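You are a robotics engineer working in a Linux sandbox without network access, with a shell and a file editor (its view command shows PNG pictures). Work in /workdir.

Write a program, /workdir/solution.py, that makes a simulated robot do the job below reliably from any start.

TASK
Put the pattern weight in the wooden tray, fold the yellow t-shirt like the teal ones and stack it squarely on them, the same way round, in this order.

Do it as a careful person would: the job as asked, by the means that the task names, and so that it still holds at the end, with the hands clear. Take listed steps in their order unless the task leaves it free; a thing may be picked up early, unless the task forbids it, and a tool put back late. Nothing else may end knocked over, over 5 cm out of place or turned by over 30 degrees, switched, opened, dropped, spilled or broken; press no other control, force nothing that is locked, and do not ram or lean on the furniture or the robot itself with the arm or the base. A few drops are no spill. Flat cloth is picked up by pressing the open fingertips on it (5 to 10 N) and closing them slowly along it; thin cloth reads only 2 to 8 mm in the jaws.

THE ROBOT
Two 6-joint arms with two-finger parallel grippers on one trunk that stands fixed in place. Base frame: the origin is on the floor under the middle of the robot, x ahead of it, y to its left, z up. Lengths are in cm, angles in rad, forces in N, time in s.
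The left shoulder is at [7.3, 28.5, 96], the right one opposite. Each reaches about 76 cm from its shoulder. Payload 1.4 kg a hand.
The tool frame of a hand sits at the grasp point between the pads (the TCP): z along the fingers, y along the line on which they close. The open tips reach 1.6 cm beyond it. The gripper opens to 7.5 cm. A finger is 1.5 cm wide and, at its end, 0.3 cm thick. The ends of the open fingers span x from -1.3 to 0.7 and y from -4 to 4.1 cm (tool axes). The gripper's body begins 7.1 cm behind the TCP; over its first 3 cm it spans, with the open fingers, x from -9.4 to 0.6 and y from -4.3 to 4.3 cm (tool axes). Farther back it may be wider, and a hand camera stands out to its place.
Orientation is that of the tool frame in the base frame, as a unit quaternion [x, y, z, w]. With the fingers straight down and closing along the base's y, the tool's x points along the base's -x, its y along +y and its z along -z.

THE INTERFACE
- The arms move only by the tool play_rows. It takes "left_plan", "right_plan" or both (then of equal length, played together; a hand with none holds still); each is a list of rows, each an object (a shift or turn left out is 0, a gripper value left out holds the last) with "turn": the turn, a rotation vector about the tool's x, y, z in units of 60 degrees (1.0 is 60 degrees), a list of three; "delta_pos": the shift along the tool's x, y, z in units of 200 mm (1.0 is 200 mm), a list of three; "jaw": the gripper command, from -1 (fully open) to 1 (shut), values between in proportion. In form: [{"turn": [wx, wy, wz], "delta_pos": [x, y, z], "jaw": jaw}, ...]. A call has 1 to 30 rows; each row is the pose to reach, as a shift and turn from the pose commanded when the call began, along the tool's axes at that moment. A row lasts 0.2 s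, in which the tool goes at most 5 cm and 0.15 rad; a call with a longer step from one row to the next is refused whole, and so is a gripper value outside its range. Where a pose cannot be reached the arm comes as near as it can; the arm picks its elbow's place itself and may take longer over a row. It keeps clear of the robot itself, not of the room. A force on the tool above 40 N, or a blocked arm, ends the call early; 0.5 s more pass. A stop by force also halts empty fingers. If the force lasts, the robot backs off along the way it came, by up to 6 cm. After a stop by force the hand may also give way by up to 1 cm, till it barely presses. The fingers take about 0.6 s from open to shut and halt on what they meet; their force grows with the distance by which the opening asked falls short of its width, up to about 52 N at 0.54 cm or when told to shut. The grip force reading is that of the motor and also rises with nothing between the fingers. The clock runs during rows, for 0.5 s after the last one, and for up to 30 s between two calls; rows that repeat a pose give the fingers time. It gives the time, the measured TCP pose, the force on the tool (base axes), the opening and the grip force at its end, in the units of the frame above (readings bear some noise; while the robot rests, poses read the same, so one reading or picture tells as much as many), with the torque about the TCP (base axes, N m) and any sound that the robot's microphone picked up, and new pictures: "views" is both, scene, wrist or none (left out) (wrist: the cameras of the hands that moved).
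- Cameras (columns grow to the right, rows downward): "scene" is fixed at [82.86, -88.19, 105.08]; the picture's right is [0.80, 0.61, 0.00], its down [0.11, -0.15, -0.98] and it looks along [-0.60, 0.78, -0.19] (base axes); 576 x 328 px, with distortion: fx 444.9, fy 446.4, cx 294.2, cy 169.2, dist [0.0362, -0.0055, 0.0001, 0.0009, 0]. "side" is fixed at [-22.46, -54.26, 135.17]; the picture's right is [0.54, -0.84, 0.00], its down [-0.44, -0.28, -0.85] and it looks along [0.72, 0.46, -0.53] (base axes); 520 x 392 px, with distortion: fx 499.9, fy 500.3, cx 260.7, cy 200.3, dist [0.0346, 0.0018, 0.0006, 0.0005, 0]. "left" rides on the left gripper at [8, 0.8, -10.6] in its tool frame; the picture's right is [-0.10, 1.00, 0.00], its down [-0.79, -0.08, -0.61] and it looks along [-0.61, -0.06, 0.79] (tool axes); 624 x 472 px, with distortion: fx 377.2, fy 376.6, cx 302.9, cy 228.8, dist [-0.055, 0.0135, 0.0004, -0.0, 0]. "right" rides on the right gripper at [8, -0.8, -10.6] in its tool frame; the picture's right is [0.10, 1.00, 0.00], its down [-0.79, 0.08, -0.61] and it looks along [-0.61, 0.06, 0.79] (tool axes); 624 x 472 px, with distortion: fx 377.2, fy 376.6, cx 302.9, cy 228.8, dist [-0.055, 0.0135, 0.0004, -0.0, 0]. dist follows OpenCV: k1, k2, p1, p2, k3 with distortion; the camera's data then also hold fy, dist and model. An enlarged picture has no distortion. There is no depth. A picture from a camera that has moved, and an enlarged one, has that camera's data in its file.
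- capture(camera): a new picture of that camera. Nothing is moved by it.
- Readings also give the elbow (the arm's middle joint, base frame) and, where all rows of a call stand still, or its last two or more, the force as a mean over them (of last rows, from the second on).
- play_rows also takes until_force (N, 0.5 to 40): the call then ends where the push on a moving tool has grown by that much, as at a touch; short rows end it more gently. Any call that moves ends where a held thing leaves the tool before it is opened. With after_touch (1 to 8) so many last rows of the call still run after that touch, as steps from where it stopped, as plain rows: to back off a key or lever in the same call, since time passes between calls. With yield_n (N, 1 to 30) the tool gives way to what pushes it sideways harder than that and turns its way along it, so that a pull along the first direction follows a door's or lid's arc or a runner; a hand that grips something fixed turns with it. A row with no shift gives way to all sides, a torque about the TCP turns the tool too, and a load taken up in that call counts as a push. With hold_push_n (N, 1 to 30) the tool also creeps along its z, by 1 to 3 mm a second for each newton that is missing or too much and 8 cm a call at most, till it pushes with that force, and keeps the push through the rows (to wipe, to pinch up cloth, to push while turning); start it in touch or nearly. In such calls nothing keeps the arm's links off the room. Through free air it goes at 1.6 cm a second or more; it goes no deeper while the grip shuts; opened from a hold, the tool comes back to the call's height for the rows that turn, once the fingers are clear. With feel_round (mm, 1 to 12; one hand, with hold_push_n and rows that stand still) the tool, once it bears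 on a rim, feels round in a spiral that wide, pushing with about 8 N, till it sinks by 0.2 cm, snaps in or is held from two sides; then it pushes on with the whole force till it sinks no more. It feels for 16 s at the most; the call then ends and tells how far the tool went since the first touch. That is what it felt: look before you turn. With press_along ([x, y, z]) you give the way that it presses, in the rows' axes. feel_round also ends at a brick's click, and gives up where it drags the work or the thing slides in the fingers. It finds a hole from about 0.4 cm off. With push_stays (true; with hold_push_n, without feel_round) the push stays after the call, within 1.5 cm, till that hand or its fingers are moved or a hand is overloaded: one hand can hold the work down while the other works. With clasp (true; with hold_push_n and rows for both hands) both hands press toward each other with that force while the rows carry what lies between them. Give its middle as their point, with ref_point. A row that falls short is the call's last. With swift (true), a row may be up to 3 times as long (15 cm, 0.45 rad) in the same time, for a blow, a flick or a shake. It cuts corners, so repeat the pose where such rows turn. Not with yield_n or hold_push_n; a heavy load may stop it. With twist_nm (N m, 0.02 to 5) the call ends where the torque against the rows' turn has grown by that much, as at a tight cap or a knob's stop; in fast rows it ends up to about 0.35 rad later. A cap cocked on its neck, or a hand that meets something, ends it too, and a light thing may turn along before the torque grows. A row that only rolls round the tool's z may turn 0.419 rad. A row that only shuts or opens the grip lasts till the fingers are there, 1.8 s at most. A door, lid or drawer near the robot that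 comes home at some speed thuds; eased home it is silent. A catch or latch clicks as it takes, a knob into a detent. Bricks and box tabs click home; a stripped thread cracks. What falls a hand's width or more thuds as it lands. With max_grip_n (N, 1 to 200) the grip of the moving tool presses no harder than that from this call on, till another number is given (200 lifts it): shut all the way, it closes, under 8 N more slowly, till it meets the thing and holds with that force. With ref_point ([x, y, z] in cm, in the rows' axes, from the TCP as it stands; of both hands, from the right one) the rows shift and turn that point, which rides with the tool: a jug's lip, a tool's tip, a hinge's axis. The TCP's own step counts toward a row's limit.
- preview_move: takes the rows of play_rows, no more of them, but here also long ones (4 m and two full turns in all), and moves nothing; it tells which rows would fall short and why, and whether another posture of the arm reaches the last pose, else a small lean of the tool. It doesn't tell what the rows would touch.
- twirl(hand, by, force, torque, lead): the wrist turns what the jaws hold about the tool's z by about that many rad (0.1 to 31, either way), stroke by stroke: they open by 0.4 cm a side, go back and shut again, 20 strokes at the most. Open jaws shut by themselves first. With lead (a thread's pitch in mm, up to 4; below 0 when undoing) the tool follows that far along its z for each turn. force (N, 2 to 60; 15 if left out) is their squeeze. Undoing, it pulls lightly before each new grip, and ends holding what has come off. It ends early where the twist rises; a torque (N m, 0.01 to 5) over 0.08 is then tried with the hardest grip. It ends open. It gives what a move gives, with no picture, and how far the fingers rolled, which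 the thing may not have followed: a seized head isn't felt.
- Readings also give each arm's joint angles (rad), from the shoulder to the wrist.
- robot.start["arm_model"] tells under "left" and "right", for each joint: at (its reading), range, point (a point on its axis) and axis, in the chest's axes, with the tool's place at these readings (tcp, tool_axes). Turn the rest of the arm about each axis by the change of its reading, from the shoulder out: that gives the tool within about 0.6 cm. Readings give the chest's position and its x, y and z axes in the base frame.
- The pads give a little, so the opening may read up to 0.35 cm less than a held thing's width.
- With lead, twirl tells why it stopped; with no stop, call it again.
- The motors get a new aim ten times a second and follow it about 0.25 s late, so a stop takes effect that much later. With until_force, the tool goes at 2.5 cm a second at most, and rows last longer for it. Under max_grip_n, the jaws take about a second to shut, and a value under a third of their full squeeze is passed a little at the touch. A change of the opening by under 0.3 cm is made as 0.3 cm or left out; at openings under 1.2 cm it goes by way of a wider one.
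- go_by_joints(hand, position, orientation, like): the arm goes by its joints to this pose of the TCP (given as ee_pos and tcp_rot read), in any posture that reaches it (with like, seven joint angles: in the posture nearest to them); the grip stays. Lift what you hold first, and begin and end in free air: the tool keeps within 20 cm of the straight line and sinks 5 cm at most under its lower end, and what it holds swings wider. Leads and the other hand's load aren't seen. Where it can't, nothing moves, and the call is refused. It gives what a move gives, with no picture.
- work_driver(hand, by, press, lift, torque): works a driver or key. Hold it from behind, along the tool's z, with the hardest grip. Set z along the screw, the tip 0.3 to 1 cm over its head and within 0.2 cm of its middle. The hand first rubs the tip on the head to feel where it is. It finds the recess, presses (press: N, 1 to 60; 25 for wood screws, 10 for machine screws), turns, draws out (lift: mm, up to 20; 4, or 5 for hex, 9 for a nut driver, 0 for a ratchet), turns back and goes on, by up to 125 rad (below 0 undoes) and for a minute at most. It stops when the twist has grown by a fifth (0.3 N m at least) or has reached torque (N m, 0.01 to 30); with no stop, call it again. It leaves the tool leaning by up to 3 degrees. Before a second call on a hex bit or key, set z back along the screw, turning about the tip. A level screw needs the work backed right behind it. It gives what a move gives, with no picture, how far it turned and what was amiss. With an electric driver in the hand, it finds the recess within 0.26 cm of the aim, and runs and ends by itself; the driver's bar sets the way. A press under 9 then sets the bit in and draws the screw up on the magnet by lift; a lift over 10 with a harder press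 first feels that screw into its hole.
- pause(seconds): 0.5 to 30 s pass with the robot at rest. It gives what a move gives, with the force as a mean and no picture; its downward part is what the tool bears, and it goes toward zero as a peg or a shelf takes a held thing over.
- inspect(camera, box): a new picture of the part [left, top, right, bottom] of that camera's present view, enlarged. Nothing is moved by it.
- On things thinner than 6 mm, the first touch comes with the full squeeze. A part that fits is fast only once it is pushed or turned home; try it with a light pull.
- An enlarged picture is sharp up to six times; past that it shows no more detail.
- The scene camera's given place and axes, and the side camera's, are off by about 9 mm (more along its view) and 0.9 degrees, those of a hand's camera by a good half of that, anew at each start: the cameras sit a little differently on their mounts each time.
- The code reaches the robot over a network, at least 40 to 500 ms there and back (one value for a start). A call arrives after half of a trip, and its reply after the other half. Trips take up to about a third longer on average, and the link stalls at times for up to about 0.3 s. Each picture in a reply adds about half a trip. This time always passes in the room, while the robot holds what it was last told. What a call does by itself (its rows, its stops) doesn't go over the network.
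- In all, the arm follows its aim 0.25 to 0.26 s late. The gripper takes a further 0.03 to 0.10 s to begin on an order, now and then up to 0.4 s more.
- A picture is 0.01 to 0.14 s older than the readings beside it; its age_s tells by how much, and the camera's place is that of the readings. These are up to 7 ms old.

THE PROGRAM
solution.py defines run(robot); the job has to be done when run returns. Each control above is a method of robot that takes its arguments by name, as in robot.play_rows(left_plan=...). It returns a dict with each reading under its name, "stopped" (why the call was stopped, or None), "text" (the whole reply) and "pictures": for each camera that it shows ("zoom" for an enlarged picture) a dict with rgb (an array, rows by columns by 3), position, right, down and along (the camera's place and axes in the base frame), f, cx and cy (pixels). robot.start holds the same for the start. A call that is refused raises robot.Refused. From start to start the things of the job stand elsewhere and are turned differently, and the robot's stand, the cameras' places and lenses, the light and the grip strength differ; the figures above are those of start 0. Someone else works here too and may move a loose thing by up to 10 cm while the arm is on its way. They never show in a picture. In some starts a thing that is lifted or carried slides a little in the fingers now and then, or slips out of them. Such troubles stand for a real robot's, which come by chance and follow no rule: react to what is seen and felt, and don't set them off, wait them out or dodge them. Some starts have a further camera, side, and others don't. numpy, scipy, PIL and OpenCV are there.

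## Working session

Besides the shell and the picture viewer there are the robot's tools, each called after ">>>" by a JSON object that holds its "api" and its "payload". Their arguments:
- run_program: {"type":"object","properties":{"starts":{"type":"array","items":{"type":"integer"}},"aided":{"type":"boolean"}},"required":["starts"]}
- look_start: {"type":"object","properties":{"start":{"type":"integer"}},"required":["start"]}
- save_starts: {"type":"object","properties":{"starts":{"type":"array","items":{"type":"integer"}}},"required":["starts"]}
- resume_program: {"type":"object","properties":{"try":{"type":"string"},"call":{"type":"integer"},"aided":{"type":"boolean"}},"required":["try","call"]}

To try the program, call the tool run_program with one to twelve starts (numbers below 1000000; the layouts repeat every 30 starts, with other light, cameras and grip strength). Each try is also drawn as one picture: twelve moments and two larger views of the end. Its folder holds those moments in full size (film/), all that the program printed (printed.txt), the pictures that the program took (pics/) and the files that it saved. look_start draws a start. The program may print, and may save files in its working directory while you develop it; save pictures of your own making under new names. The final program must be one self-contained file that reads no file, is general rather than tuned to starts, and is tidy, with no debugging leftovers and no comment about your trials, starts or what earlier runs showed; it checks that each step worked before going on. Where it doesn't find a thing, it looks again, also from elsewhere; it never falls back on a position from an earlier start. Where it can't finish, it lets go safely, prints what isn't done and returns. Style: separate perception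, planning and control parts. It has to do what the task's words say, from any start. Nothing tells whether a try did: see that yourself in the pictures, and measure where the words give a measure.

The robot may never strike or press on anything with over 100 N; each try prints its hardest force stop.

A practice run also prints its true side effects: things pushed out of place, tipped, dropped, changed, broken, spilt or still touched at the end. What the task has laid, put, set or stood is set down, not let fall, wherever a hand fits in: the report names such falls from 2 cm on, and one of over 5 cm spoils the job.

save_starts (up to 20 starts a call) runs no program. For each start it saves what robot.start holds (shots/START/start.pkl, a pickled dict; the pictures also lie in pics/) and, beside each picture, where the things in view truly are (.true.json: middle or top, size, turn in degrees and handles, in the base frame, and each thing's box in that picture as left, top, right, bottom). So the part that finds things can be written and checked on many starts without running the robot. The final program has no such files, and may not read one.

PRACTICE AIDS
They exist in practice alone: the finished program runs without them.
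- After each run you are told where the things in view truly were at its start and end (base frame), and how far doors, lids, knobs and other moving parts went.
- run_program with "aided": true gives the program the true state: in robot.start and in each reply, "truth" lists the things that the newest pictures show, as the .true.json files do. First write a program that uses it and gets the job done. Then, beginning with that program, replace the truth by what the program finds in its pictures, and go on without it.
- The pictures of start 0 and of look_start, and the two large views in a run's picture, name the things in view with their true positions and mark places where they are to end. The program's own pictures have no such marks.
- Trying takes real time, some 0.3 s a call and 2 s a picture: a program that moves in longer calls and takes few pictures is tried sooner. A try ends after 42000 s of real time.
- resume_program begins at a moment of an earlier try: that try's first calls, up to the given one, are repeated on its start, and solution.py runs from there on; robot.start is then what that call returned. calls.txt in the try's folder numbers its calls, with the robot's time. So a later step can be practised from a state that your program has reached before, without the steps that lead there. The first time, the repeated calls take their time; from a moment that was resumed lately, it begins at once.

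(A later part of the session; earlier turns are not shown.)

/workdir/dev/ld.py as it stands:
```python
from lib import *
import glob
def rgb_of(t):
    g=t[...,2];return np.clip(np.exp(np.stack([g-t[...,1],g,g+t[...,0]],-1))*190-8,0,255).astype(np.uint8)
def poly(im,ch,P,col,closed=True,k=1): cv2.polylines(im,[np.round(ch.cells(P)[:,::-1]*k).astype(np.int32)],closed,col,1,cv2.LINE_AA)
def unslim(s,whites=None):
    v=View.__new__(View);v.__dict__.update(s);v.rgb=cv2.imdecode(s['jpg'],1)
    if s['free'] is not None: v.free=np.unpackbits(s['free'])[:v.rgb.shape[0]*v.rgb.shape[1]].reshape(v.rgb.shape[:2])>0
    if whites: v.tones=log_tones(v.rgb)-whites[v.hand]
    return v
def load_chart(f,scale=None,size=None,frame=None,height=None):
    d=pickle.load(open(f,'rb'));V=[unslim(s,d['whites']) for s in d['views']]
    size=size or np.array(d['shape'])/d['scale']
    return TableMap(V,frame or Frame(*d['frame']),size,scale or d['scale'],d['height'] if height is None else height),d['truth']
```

>>> {"api": "run_program", "payload": {"starts": [6,7,10,11,14,15,16,19,21,24,25,26], "aided": true}}

```text
start 6: the program ran to its end; ended at 373 s after 143 calls; force stops 0; side effects: none; picture: runs/026_start6/film.png
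truly, at the start (base frame, cm): pattern weight middle [48.9, -9.1, 75.8], turned -154.0 degrees; wooden tray top [50.0, 32.5, 74.5], turned 90.0 degrees; yellow t-shirt middle [55.1, 7.0, 76.4], its own corners (two of the hem, then the upper outer ends) [[53.2, 9.0, 74.2], [48.6, 13.2, 74.3], [50.7, 14.2, 74.4], [61.0, 2.8, 74.1]], the middle of its top edge [54.9, 18.9, 74.2], 26% lying open; folded teal t-shirt middle [51.3, -36.9, 77.0], turned -126.0 degrees; folded teal t-shirt middle [51.4, -36.5, 75.0], turned -129.0 degrees; wooden tray middle [50.0, 32.5, 75.1], turned -90.0 degrees
truly, at the end (base frame, cm): pattern weight middle [49.2, 32.6, 76.3], turned -108.0 degrees; wooden tray top [50.0, 32.5, 74.5], turned 90.0 degrees; yellow t-shirt middle [46.8, -0.9, 74.5], its own corners (two of the hem, then the upper outer ends) [[66.2, 12.7, 75.0], [66.7, -14.0, 74.2], [40.6, -14.6, 74.7], [39.5, 17.6, 74.1]], the middle of its top edge [29.3, -1.2, 74.2], 91% lying open; folded teal t-shirt middle [51.3, -36.9, 77.0], turned -126.0 degrees; folded teal t-shirt middle [51.4, -36.5, 75.0], turned -129.0 degrees
26/14d 56/30d 79/50d 87/80d 90/85d 84/77d 91/91d
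real 1858

start 7: the program ran to its end; ended at 90 s after 34 calls; force stops 0; side effects: none; picture: runs/026_start7/film.png
truly, at the start (base frame, cm): pattern weight middle [27.9, -25.6, 75.8], turned -132.0 degrees; wooden tray top [35.0, 27.5, 74.5], turned 90.0 degrees; yellow t-shirt middle [35.6, -0.3, 76.4], its own corners (two of the hem, then the upper outer ends) [[33.2, 1.1, 74.2], [27.7, 3.8, 74.3], [29.3, 5.3, 74.4], [42.5, -2.6, 74.1]], the middle of its top edge [32.0, 11.1, 74.2], 26% lying open; wooden tray middle [35.0, 27.5, 75.1], turned -90.0 degrees; folded teal t-shirt middle [37.3, -49.0, 77.0], turned -53.0 degrees; folded teal t-shirt middle [37.2, -48.8, 75.0], turned -56.0 degrees
truly, at the end (base frame, cm): pattern weight middle [22.0, -18.5, 75.8], turned -143.0 degrees; wooden tray top [35.0, 27.5, 74.5], turned 90.0 degrees; yellow t-shirt middle [35.6, -0.3, 76.4], its own corners (two of the hem, then the upper outer ends) [[33.2, 1.1, 74.2], [27.7, 3.8, 74.3], [29.3, 5.3, 74.4], [42.5, -2.6, 74.1]], the middle of its top edge [32.0, 11.1, 74.2], 26% lying open; folded teal t-shirt middle [37.3, -49.0, 77.0], turned -53.0 degrees; folded teal t-shirt middle [37.2, -48.8, 75.0], turned -56.0 degrees; wooden tray middle [35.0, 27.5, 75.1], turned -90.0 degrees
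~~~~~~~~~~~~^^
  File "solution.py", line 1636, in move_on
    raise Unfinished('the pattern weight or its tray is out of reach')
<run_path>.Unfinished: the pattern weight or its tray is out of reach

real 91

start 10: the program ran to its end; ended at 408 s after 159 calls; force stops 0; side effects: none; picture: runs/026_start10/film.png
truly, at the start (base frame, cm): pattern weight middle [37.5, -26.8, 75.8], turned -6.0 degrees; wooden tray top [35.0, 27.5, 74.5], turned 90.0 degrees; yellow t-shirt middle [40.2, -7.5, 76.4], its own corners (two of the hem, then the upper outer ends) [[39.0, -5.0, 74.2], [36.1, 0.4, 74.3], [38.3, 0.8, 74.4], [44.4, -13.3, 74.1]], the middle of its top edge [43.8, 3.9, 74.2], 26% lying open; wooden tray middle [35.0, 27.5, 75.1], turned -90.0 degrees; folded teal t-shirt middle [37.8, -44.9, 77.0], turned -73.0 degrees; folded teal t-shirt middle [38.1, -43.8, 75.0], turned -76.0 degrees
truly, at the end (base frame, cm): pattern weight middle [33.6, 28.1, 76.3], turned 85.0 degrees; wooden tray top [35.0, 27.5, 74.5], turned 90.0 degrees; yellow t-shirt middle [42.2, -0.6, 74.5], its own corners (two of the hem, then the upper outer ends) [[62.3, 12.2, 75.2], [62.3, -13.1, 74.2], [36.8, -17.2, 74.1], [34.3, 14.5, 74.1]], the middle of its top edge [24.8, -0.5, 74.3], 88% lying open; folded teal t-shirt middle [37.8, -44.9, 77.0], turned -73.0 degrees; folded teal t-shirt middle [38.1, -43.8, 75.0], turned -76.0 degrees
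26/15d 57/31d 83/63d 90/93d 88/82d 84/77d 88/77d
real 1758

start 11: the program ran to its end; ended at 429 s after 167 calls; force stops 0; side effects: none; picture: runs/026_start11/film.png
truly, at the start (base frame, cm): pattern weight middle [48.1, -22.6, 75.8], turned -79.0 degrees; wooden tray top [50.0, 22.5, 74.5], turned 90.0 degrees; yellow t-shirt middle [46.4, -7.7, 76.4], its own corners (two of the hem, then the upper outer ends) [[45.1, -5.2, 74.2], [41.8, 0.0, 74.3], [44.1, 0.5, 74.4], [51.0, -13.2, 74.1]], the middle of its top edge [49.4, 3.9, 74.2], 26% lying open; wooden tray middle [50.0, 22.5, 75.1], turned -90.0 degrees; folded teal t-shirt middle [49.6, -43.9, 77.0], turned -91.0 degrees; folded teal t-shirt middle [50.2, -43.4, 75.0], turned -94.0 degrees
truly, at the end (base frame, cm): pattern weight middle [49.6, 23.2, 76.3], turned -7.0 degrees; wooden tray top [50.0, 22.5, 74.5], turned 90.0 degrees; yellow t-shirt middle [47.1, -4.4, 74.5], its own corners (two of the hem, then the upper outer ends) [[67.2, 7.7, 75.3], [66.5, -18.1, 75.3], [40.4, -20.1, 74.1], [35.8, 8.9, 76.0]], the middle of its top edge [29.7, -3.2, 74.2], 88% lying open; folded teal t-shirt middle [49.6, -43.9, 77.0], turned -91.0 degrees; folded teal t-shirt middle [50.2, -43.4, 75.0], turned -94.0 degrees
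26/15d 60/33d 89/88d 84/73d 90/88d 85/70d 88/79d
real 2005

start 14: the program ran to its end; ended at 403 s after 167 calls; force stops 0; side effects: none; picture: runs/026_start14/film.png
truly, at the start (base frame, cm): pattern weight middle [52.7, -23.7, 75.8], turned 32.0 degrees; wooden tray top [50.0, 22.5, 74.5], turned 90.0 degrees; yellow t-shirt middle [49.8, -4.9, 76.4], its own corners (two of the hem, then the upper outer ends) [[48.6, -2.4, 74.2], [45.3, 2.9, 74.3], [47.5, 3.3, 74.4], [54.4, -10.4, 74.1]], the middle of its top edge [52.9, 6.7, 74.2], 26% lying open; wooden tray middle [50.0, 22.5, 75.1], turned -90.0 degrees; folded teal t-shirt middle [49.0, -45.0, 77.0], turned -61.0 degrees; folded teal t-shirt middle [49.1, -44.3, 75.0], turned -63.0 degrees
truly, at the end (base frame, cm): pattern weight middle [49.7, 22.4, 76.3], turned 103.0 degrees; wooden tray top [50.0, 22.5, 74.5], turned 90.0 degrees; yellow t-shirt middle [47.7, -5.5, 74.4], its own corners (two of the hem, then the upper outer ends) [[67.0, 8.7, 74.9], [68.4, -18.0, 74.2], [36.0, -20.0, 74.4], [37.2, 14.9, 75.0]], the middle of its top edge [30.6, -6.5, 74.2], 92% lying open; folded teal t-shirt middle [49.0, -45.0, 77.0], turned -61.0 degrees; folded teal t-shirt middle [49.1, -44.3, 75.0], turned -63.0 degrees
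26/16d 62/39d 87/67d 89/81d 90/79d 86/69d 92/94d
real 1665

start 15: the program ran to its end; ended at 425 s after 167 calls; force stops 0; side effects: none; picture: runs/026_start15/film.png
truly, at the start (base frame, cm): pattern weight middle [37.9, -25.5, 75.8], turned 90.0 degrees; wooden tray top [45.0, 22.5, 74.5], turned 90.0 degrees; yellow t-shirt middle [41.9, -11.3, 76.4], its own corners (two of the hem, then the upper outer ends) [[40.0, -9.3, 74.2], [35.3, -5.3, 74.3], [37.3, -4.2, 74.4], [47.9, -15.2, 74.1]], the middle of its top edge [41.4, 0.7, 74.2], 27% lying open; wooden tray middle [45.0, 22.5, 75.1], turned -90.0 degrees; folded teal t-shirt middle [46.2, -53.2, 77.0], turned -60.0 degrees; folded teal t-shirt middle [46.2, -52.5, 75.0], turned -62.0 degrees
truly, at the end (base frame, cm): pattern weight middle [44.6, 22.3, 76.3], turned 173.0 degrees; wooden tray top [45.0, 22.5, 74.5], turned 90.0 degrees; yellow t-shirt middle [44.9, -4.2, 74.6], its own corners (two of the hem, then the upper outer ends) [[64.5, 9.4, 75.0], [64.6, -17.5, 74.3], [40.2, -17.3, 74.1], [40.0, 12.5, 74.1]], the middle of its top edge [27.6, -3.8, 74.2], 85% lying open; wooden tray middle [45.0, 22.5, 75.1], turned -90.0 degrees
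27/14d 56/35d 87/70d 73/66d 82/63d 92/92d 85/67d
real 1878

start 16: the program ran to its end; ended at 401 s after 161 calls; force stops 0; side effects: none; picture: runs/026_start16/film.png
truly, at the start (base frame, cm): pattern weight middle [35.1, -23.3, 75.8], turned -11.0 degrees; wooden tray top [50.0, 27.5, 74.5], turned 90.0 degrees; yellow t-shirt middle [46.1, -3.0, 76.4], its own corners (two of the hem, then the upper outer ends) [[44.3, -0.9, 74.2], [39.9, 3.4, 74.3], [41.9, 4.3, 74.4], [51.9, -7.3, 74.1]], the middle of its top edge [46.2, 9.0, 74.2], 26% lying open; wooden tray middle [50.0, 27.5, 75.1], turned -90.0 degrees
truly, at the end (base frame, cm): pattern weight middle [49.1, 27.9, 76.3], turned 57.0 degrees; wooden tray top [50.0, 27.5, 74.5], turned 90.0 degrees; yellow t-shirt middle [47.2, -0.5, 74.4], its own corners (two of the hem, then the upper outer ends) [[67.0, 12.8, 75.1], [67.0, -13.3, 74.2], [35.4, -15.5, 74.2], [34.6, 11.9, 75.3]], the middle of its top edge [29.7, -1.0, 74.2], 90% lying open; folded teal t-shirt middle [53.1, -48.3, 77.0], turned -55.0 degrees; folded teal t-shirt middle [53.1, -47.9, 75.0], turned -57.0 degrees
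26/14d 49/32d 85/72d 80/50d 81/56d 90/86d 90/87d
real 1704

start 19: the program ran to its end; ended at 406 s after 161 calls; force stops 0; side effects: ct tray was pushed out of place; picture: runs/026_start19/film.png
truly, at the start (base frame, cm): pattern weight middle [58.0, -25.7, 75.8], turned 80.0 degrees; wooden tray top [40.0, 22.5, 74.5], turned 90.0 degrees; yellow t-shirt middle [45.9, -5.0, 76.4], its own corners (two of the hem, then the upper outer ends) [[44.5, -2.6, 74.2], [41.1, 2.6, 74.3], [43.4, 3.1, 74.4], [50.5, -10.5, 74.1]], the middle of its top edge [48.6, 6.7, 74.2], 26% lying open; wooden tray middle [40.0, 22.5, 75.1], turned -90.0 degrees; folded teal t-shirt middle [49.5, -50.2, 77.0], turned -85.0 degrees; folded teal t-shirt middle [50.0, -49.5, 75.0], turned -88.0 degrees
truly, at the end (base frame, cm): pattern weight middle [40.6, 29.6, 76.3], turned 175.0 degrees; wooden tray top [41.1, 29.2, 74.5], turned 86.0 degrees; yellow t-shirt middle [48.9, -1.3, 74.5], its own corners (two of the hem, then the upper outer ends) [[68.5, 12.6, 75.0], [69.2, -14.1, 74.2], [41.6, -14.3, 74.1], [41.3, 14.4, 74.1]], the middle of its top edge [31.4, -1.8, 74.2], 92% lying open; folded teal t-shirt middle [49.5, -50.2, 77.0], turned -85.0 degrees; folded teal t-shirt middle [50.0, -49.5, 75.0], turned -88.0 degrees
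26/13d 51/35d 85/67d 89/83d 91/91d 86/77d 92/86d
real 1986

start 21: the program ran to its end; ended at 398 s after 146 calls; force stops 0; side effects: none; picture: runs/026_start21/film.png
truly, at the start (base frame, cm): pattern weight middle [31.0, -17.0, 75.8], turned 32.0 degrees; wooden tray top [45.0, 27.5, 74.5], turned 90.0 degrees; yellow t-shirt middle [48.7, 0.9, 76.4], its own corners (two of the hem, then the upper outer ends) [[47.1, 3.1, 74.2], [43.0, 7.8, 74.3], [45.2, 8.6, 74.4], [54.1, -3.9, 74.1]], the middle of its top edge [49.9, 12.8, 74.2], 26% lying open; wooden tray middle [45.0, 27.5, 75.1], turned -90.0 degrees; folded teal t-shirt middle [47.7, -47.8, 77.0], turned -97.0 degrees
truly, at the end (base frame, cm): pattern weight middle [44.2, 28.0, 76.3], turned 92.0 degrees; wooden tray top [45.0, 27.5, 74.5], turned 90.0 degrees; yellow t-shirt middle [48.9, -0.5, 74.5], its own corners (two of the hem, then the upper outer ends) [[68.5, 14.1, 75.1], [68.5, -12.2, 74.2], [43.2, -17.4, 74.1], [40.5, 13.1, 74.1]], the middle of its top edge [31.4, -0.6, 74.2], 91% lying open; folded teal t-shirt middle [47.7, -47.8, 77.0], turned -97.0 degrees; folded teal t-shirt middle [48.2, -47.4, 75.0], turned -99.0 degrees
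26/15d 54/36d 95/107d 83/71d 89/72d 84/70d 91/84d
real 1872

start 24: the program ran to its end; ended at 446 s after 159 calls; force stops 0; side effects: none; picture: runs/026_start24/film.png
truly, at the start (base frame, cm): pattern weight middle [42.3, -24.1, 75.8], turned -41.0 degrees; wooden tray top [40.0, 22.5, 74.5], turned 90.0 degrees; yellow t-shirt middle [43.2, -4.5, 76.4], its own corners (two of the hem, then the upper outer ends) [[40.9, -2.8, 74.2], [35.6, 0.3, 74.3], [37.4, 1.8, 74.4], [49.8, -7.4, 74.1]], the middle of its top edge [40.6, 7.2, 74.2], 26% lying open; wooden tray middle [40.0, 22.5, 75.1], turned -90.0 degrees; folded teal t-shirt middle [45.9, -51.3, 77.0], turned -67.0 degrees; folded teal t-shirt middle [46.2, -50.2, 75.0], turned -70.0 degrees
truly, at the end (base frame, cm): pattern weight middle [39.3, 23.0, 76.3], turned 35.0 degrees; wooden tray top [40.0, 22.5, 74.5], turned 90.0 degrees; yellow t-shirt middle [47.0, -4.2, 74.5], its own corners (two of the hem, then the upper outer ends) [[67.3, 9.0, 74.3], [66.2, -16.6, 74.4], [39.7, -19.5, 74.1], [42.2, 12.0, 74.1]], the middle of its top edge [29.7, -3.1, 74.3], 90% lying open; folded teal t-shirt middle [45.9, -51.3, 77.0], turned -67.0 degrees; folded teal t-shirt middle [46.2, -50.2, 75.0], turned -70.0 degrees
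26/18d 55/42d 88/70d 86/66d 92/81d 85/72d 90/71d
real 2000

start 25: the program ran to its end; ended at 386 s after 159 calls; force stops 0; side effects: none; picture: runs/026_start25/film.png
truly, at the start (base frame, cm): pattern weight middle [36.4, -32.6, 75.8], turned -33.0 degrees; wooden tray top [45.0, 22.5, 74.5], turned 90.0 degrees; yellow t-shirt middle [53.9, -4.4, 76.4], its own corners (two of the hem, then the upper outer ends) [[52.1, -2.3, 74.2], [47.7, 1.9, 74.3], [49.7, 2.9, 74.4], [59.7, -8.7, 74.1]], the middle of its top edge [54.0, 7.6, 74.2], 26% lying open; wooden tray middle [45.0, 22.5, 75.1], turned -90.0 degrees
truly, at the end (base frame, cm): pattern weight middle [44.4, 22.9, 76.3], turned 54.0 degrees; wooden tray top [45.0, 22.5, 74.5], turned 90.0 degrees; yellow t-shirt middle [44.7, -5.5, 74.5], its own corners (two of the hem, then the upper outer ends) [[62.2, 11.7, 74.6], [66.2, -14.5, 74.2], [40.5, -25.0, 74.1], [34.5, 11.2, 74.1]], the middle of its top edge [27.6, -8.2, 74.3], 93% lying open; wooden tray middle [45.0, 22.5, 75.1], turned -90.0 degrees; folded teal t-shirt middle [57.0, -53.0, 77.0], turned -91.0 degrees
26/15d 47/31d 80/67d 82/72d 92/86d 86/75d 93/90d
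real 1768

start 26: the program ran to its end; ended at 429 s after 170 calls; force stops 0; side effects: none; picture: runs/026_start26/film.png
truly, at the start (base frame, cm): pattern weight middle [37.7, -26.0, 75.8], turned -145.0 degrees; wooden tray top [50.0, 22.5, 74.5], turned 90.0 degrees; yellow t-shirt middle [51.4, -0.3, 76.4], its own corners (two of the hem, then the upper outer ends) [[50.1, 2.2, 74.2], [46.8, 7.4, 74.3], [49.0, 7.9, 74.4], [56.1, -5.8, 74.1]], the middle of its top edge [54.3, 11.4, 74.2], 26% lying open; wooden tray middle [50.0, 22.5, 75.1], turned -90.0 degrees; folded teal t-shirt middle [54.3, -52.5, 77.0], turned -78.0 degrees; folded teal t-shirt middle [54.7, -51.6, 75.0], turned -80.0 degrees
truly, at the end (base frame, cm): pattern weight middle [49.6, 22.6, 76.3], turned -75.0 degrees; wooden tray top [50.0, 22.5, 74.5], turned 90.0 degrees; yellow t-shirt middle [47.3, -5.9, 74.7], its own corners (two of the hem, then the upper outer ends) [[67.5, 4.3, 75.0], [63.8, -15.4, 74.2], [36.5, -23.5, 75.0], [36.1, 6.4, 76.0]], the middle of its top edge [30.9, -7.4, 75.7], 78% lying open; wooden tray middle [50.0, 22.5, 75.1], turned -90.0 degrees; folded teal t-shirt middle [54.3, -52.5, 77.0], turned -78.0 degrees; folded teal t-shirt middle [54.7, -51.6, 75.0], turned -80.0 degrees
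26/16d 62/31d 67/44d 55/30d 64/41d 64/33d 78/57d
real 2027
```

```bash
cd /workdir/dev; ls ../runs/026_start6; python3 mt.py 026 'ch0[2-8]' 7 270 6 10 11 14 15 16; grep -h "BLOCKED" ../runs/026_*/log.txt | cut -c1-140 | sort | uniq -c; grep -n "tray\|weight" ../runs/026_start19/log.txt | cut -c1-250; cat ../runs/026_start19/printed.txt | tail -5
```

```text
calls.txt
ch01_run.pkl
ch01_run.png
ch02_hand_.pkl
ch02_hand_.png
ch03_run.pkl
ch03_run.png
ch04_run.pkl
ch04_run.png
ch05_run.pkl
ch05_run.png
ch06_run.pkl
ch06_run.png
ch07_run.pkl
ch07_run.png
ch08_run.pkl
ch08_run.png
film
film.png
log.txt
mk01_34.json
mk02_46.json
mk03_61.json
mk04_78.json
mk05_95.json
mk06_111.json
mk07_127.json
pics
printed.txt
solution.py
survey.pkl
42
      1 BLOCKED a pose is out of reach carry/follow/binit
      1 BLOCKED stopped in row 16 (left hand): the arm was blocked; the commanded pose is now the measured one glide/follow/binit
17:weight [ 57.3 -24.3] [58.0, -25.7, 75.8] tray Box(frame=Frame(origin=array([39.2, 23. ]), angle=np.float64(3.1475563222608143)), size=array([18.9, 12. ])) table Frame(origin=array([18.2,  0.3]), angle=np.float64(0.017453292519943295))
28:26 t66 +1.1 R81 move_on/carry/is_over_tray |r [38.9 21.5  2.3] e[-0.3 -1.5 -1.7] F[ -6 -10  -2] w4.60 
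48:46 t112 +1.1 R118 move_on/carry/is_over_tray |l [39.7 29.9  3.4] e[-0.3  0.1 -0.9] F[ 5 -1 -4] w4.62 
26/13d 51/35d 85/67d 89/83d 91/91d 86/77d 92/86d
real 1986
```

View /workdir/tmp/m.png

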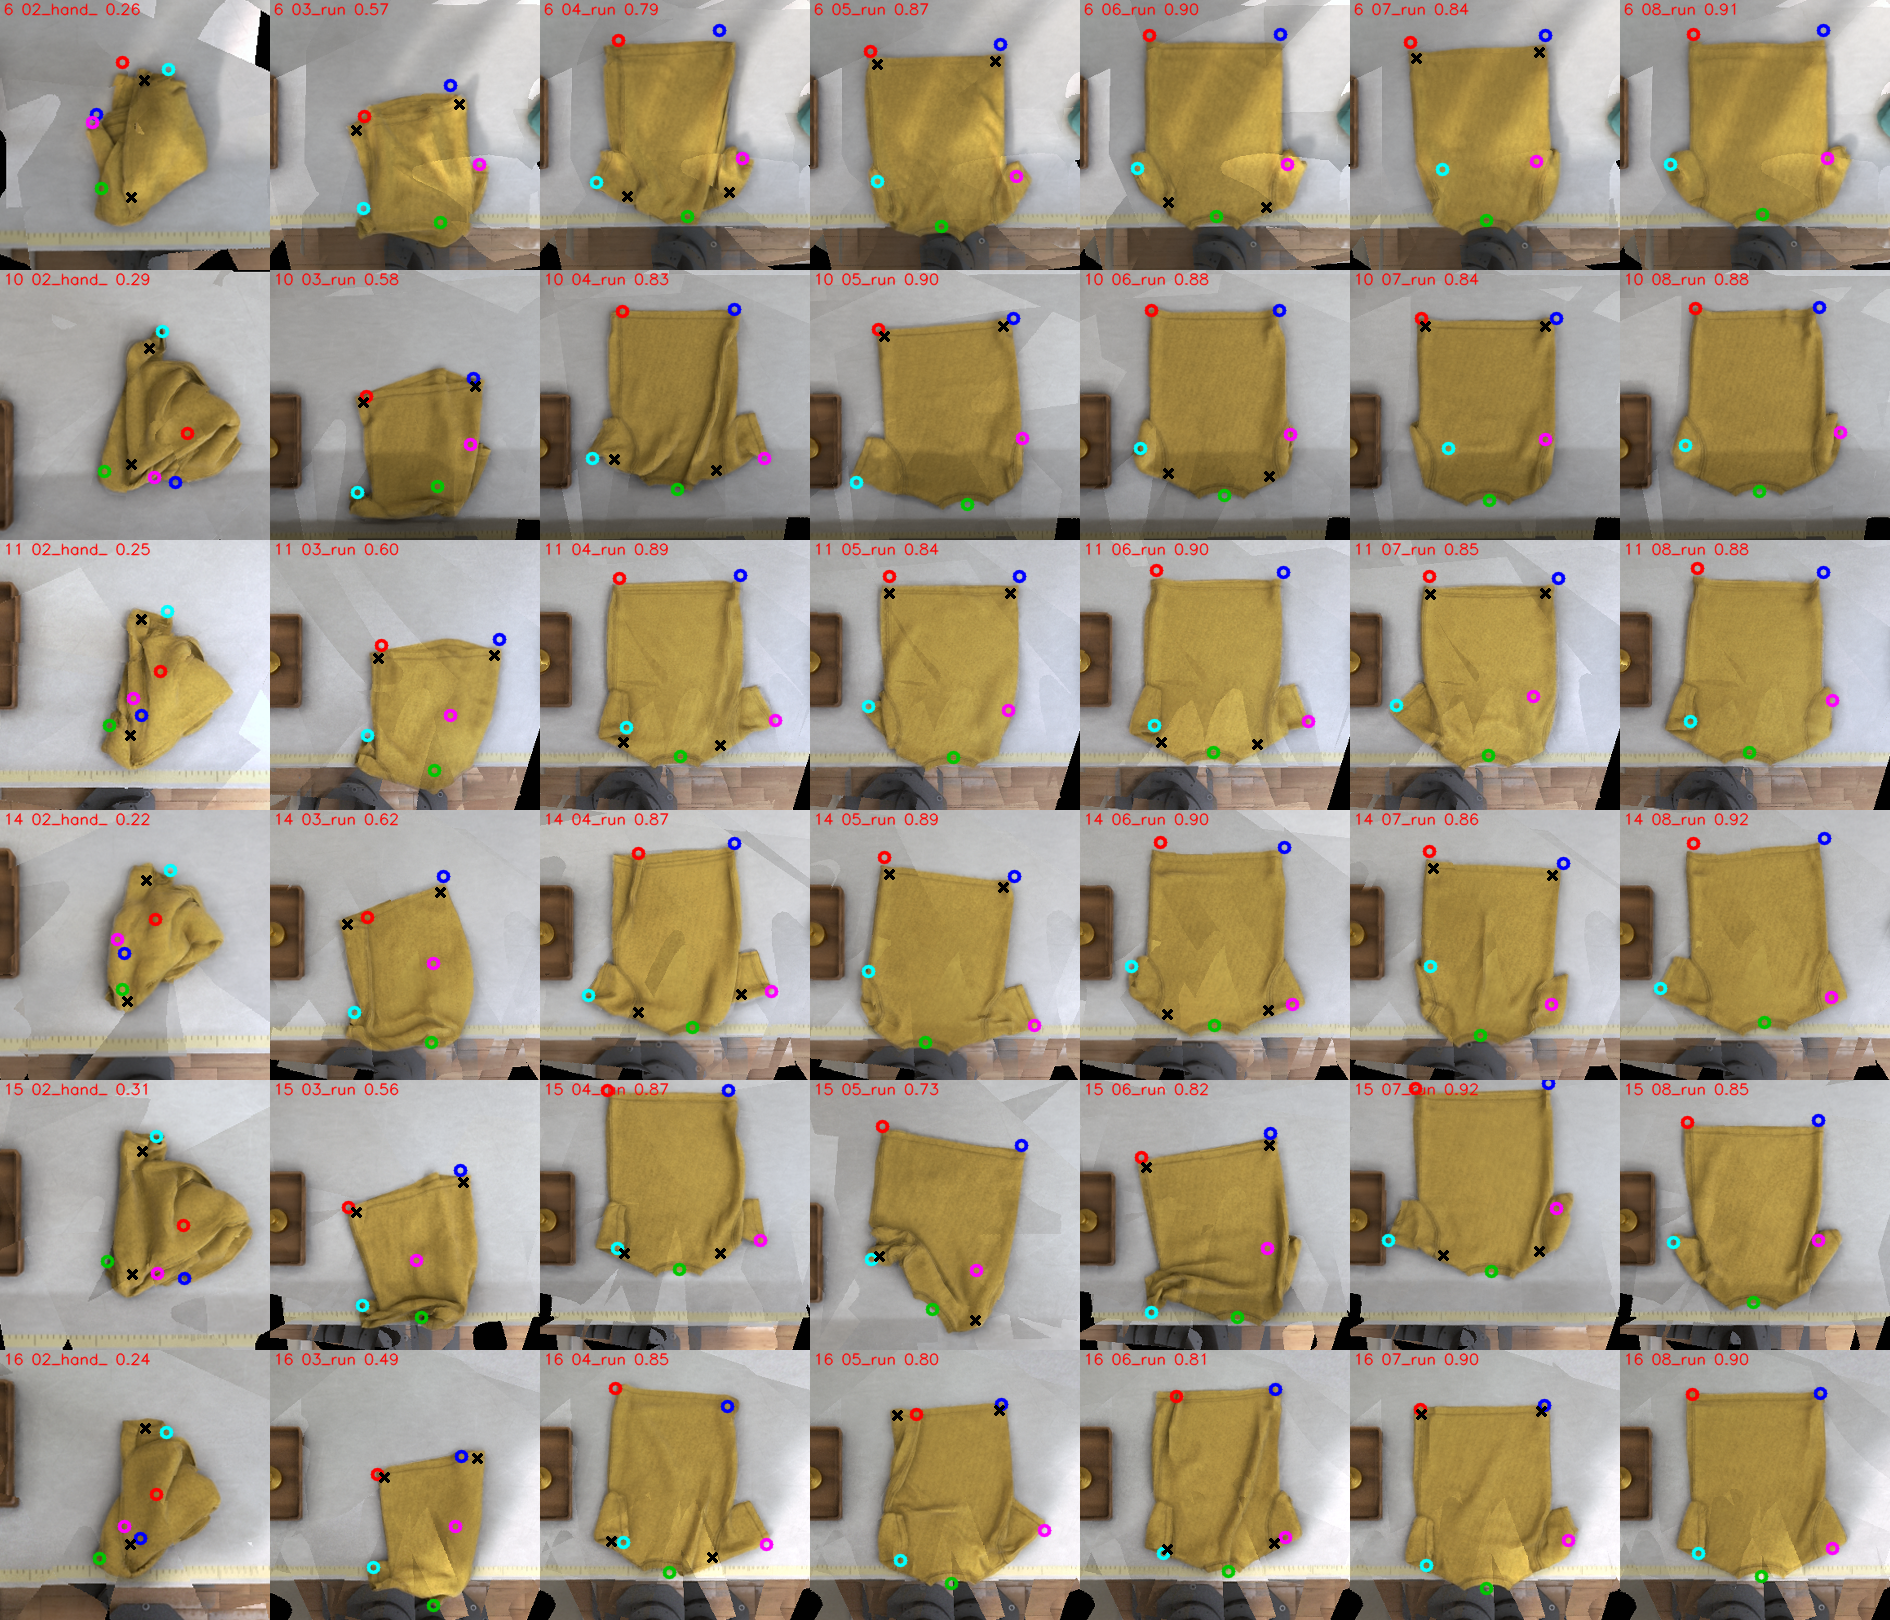

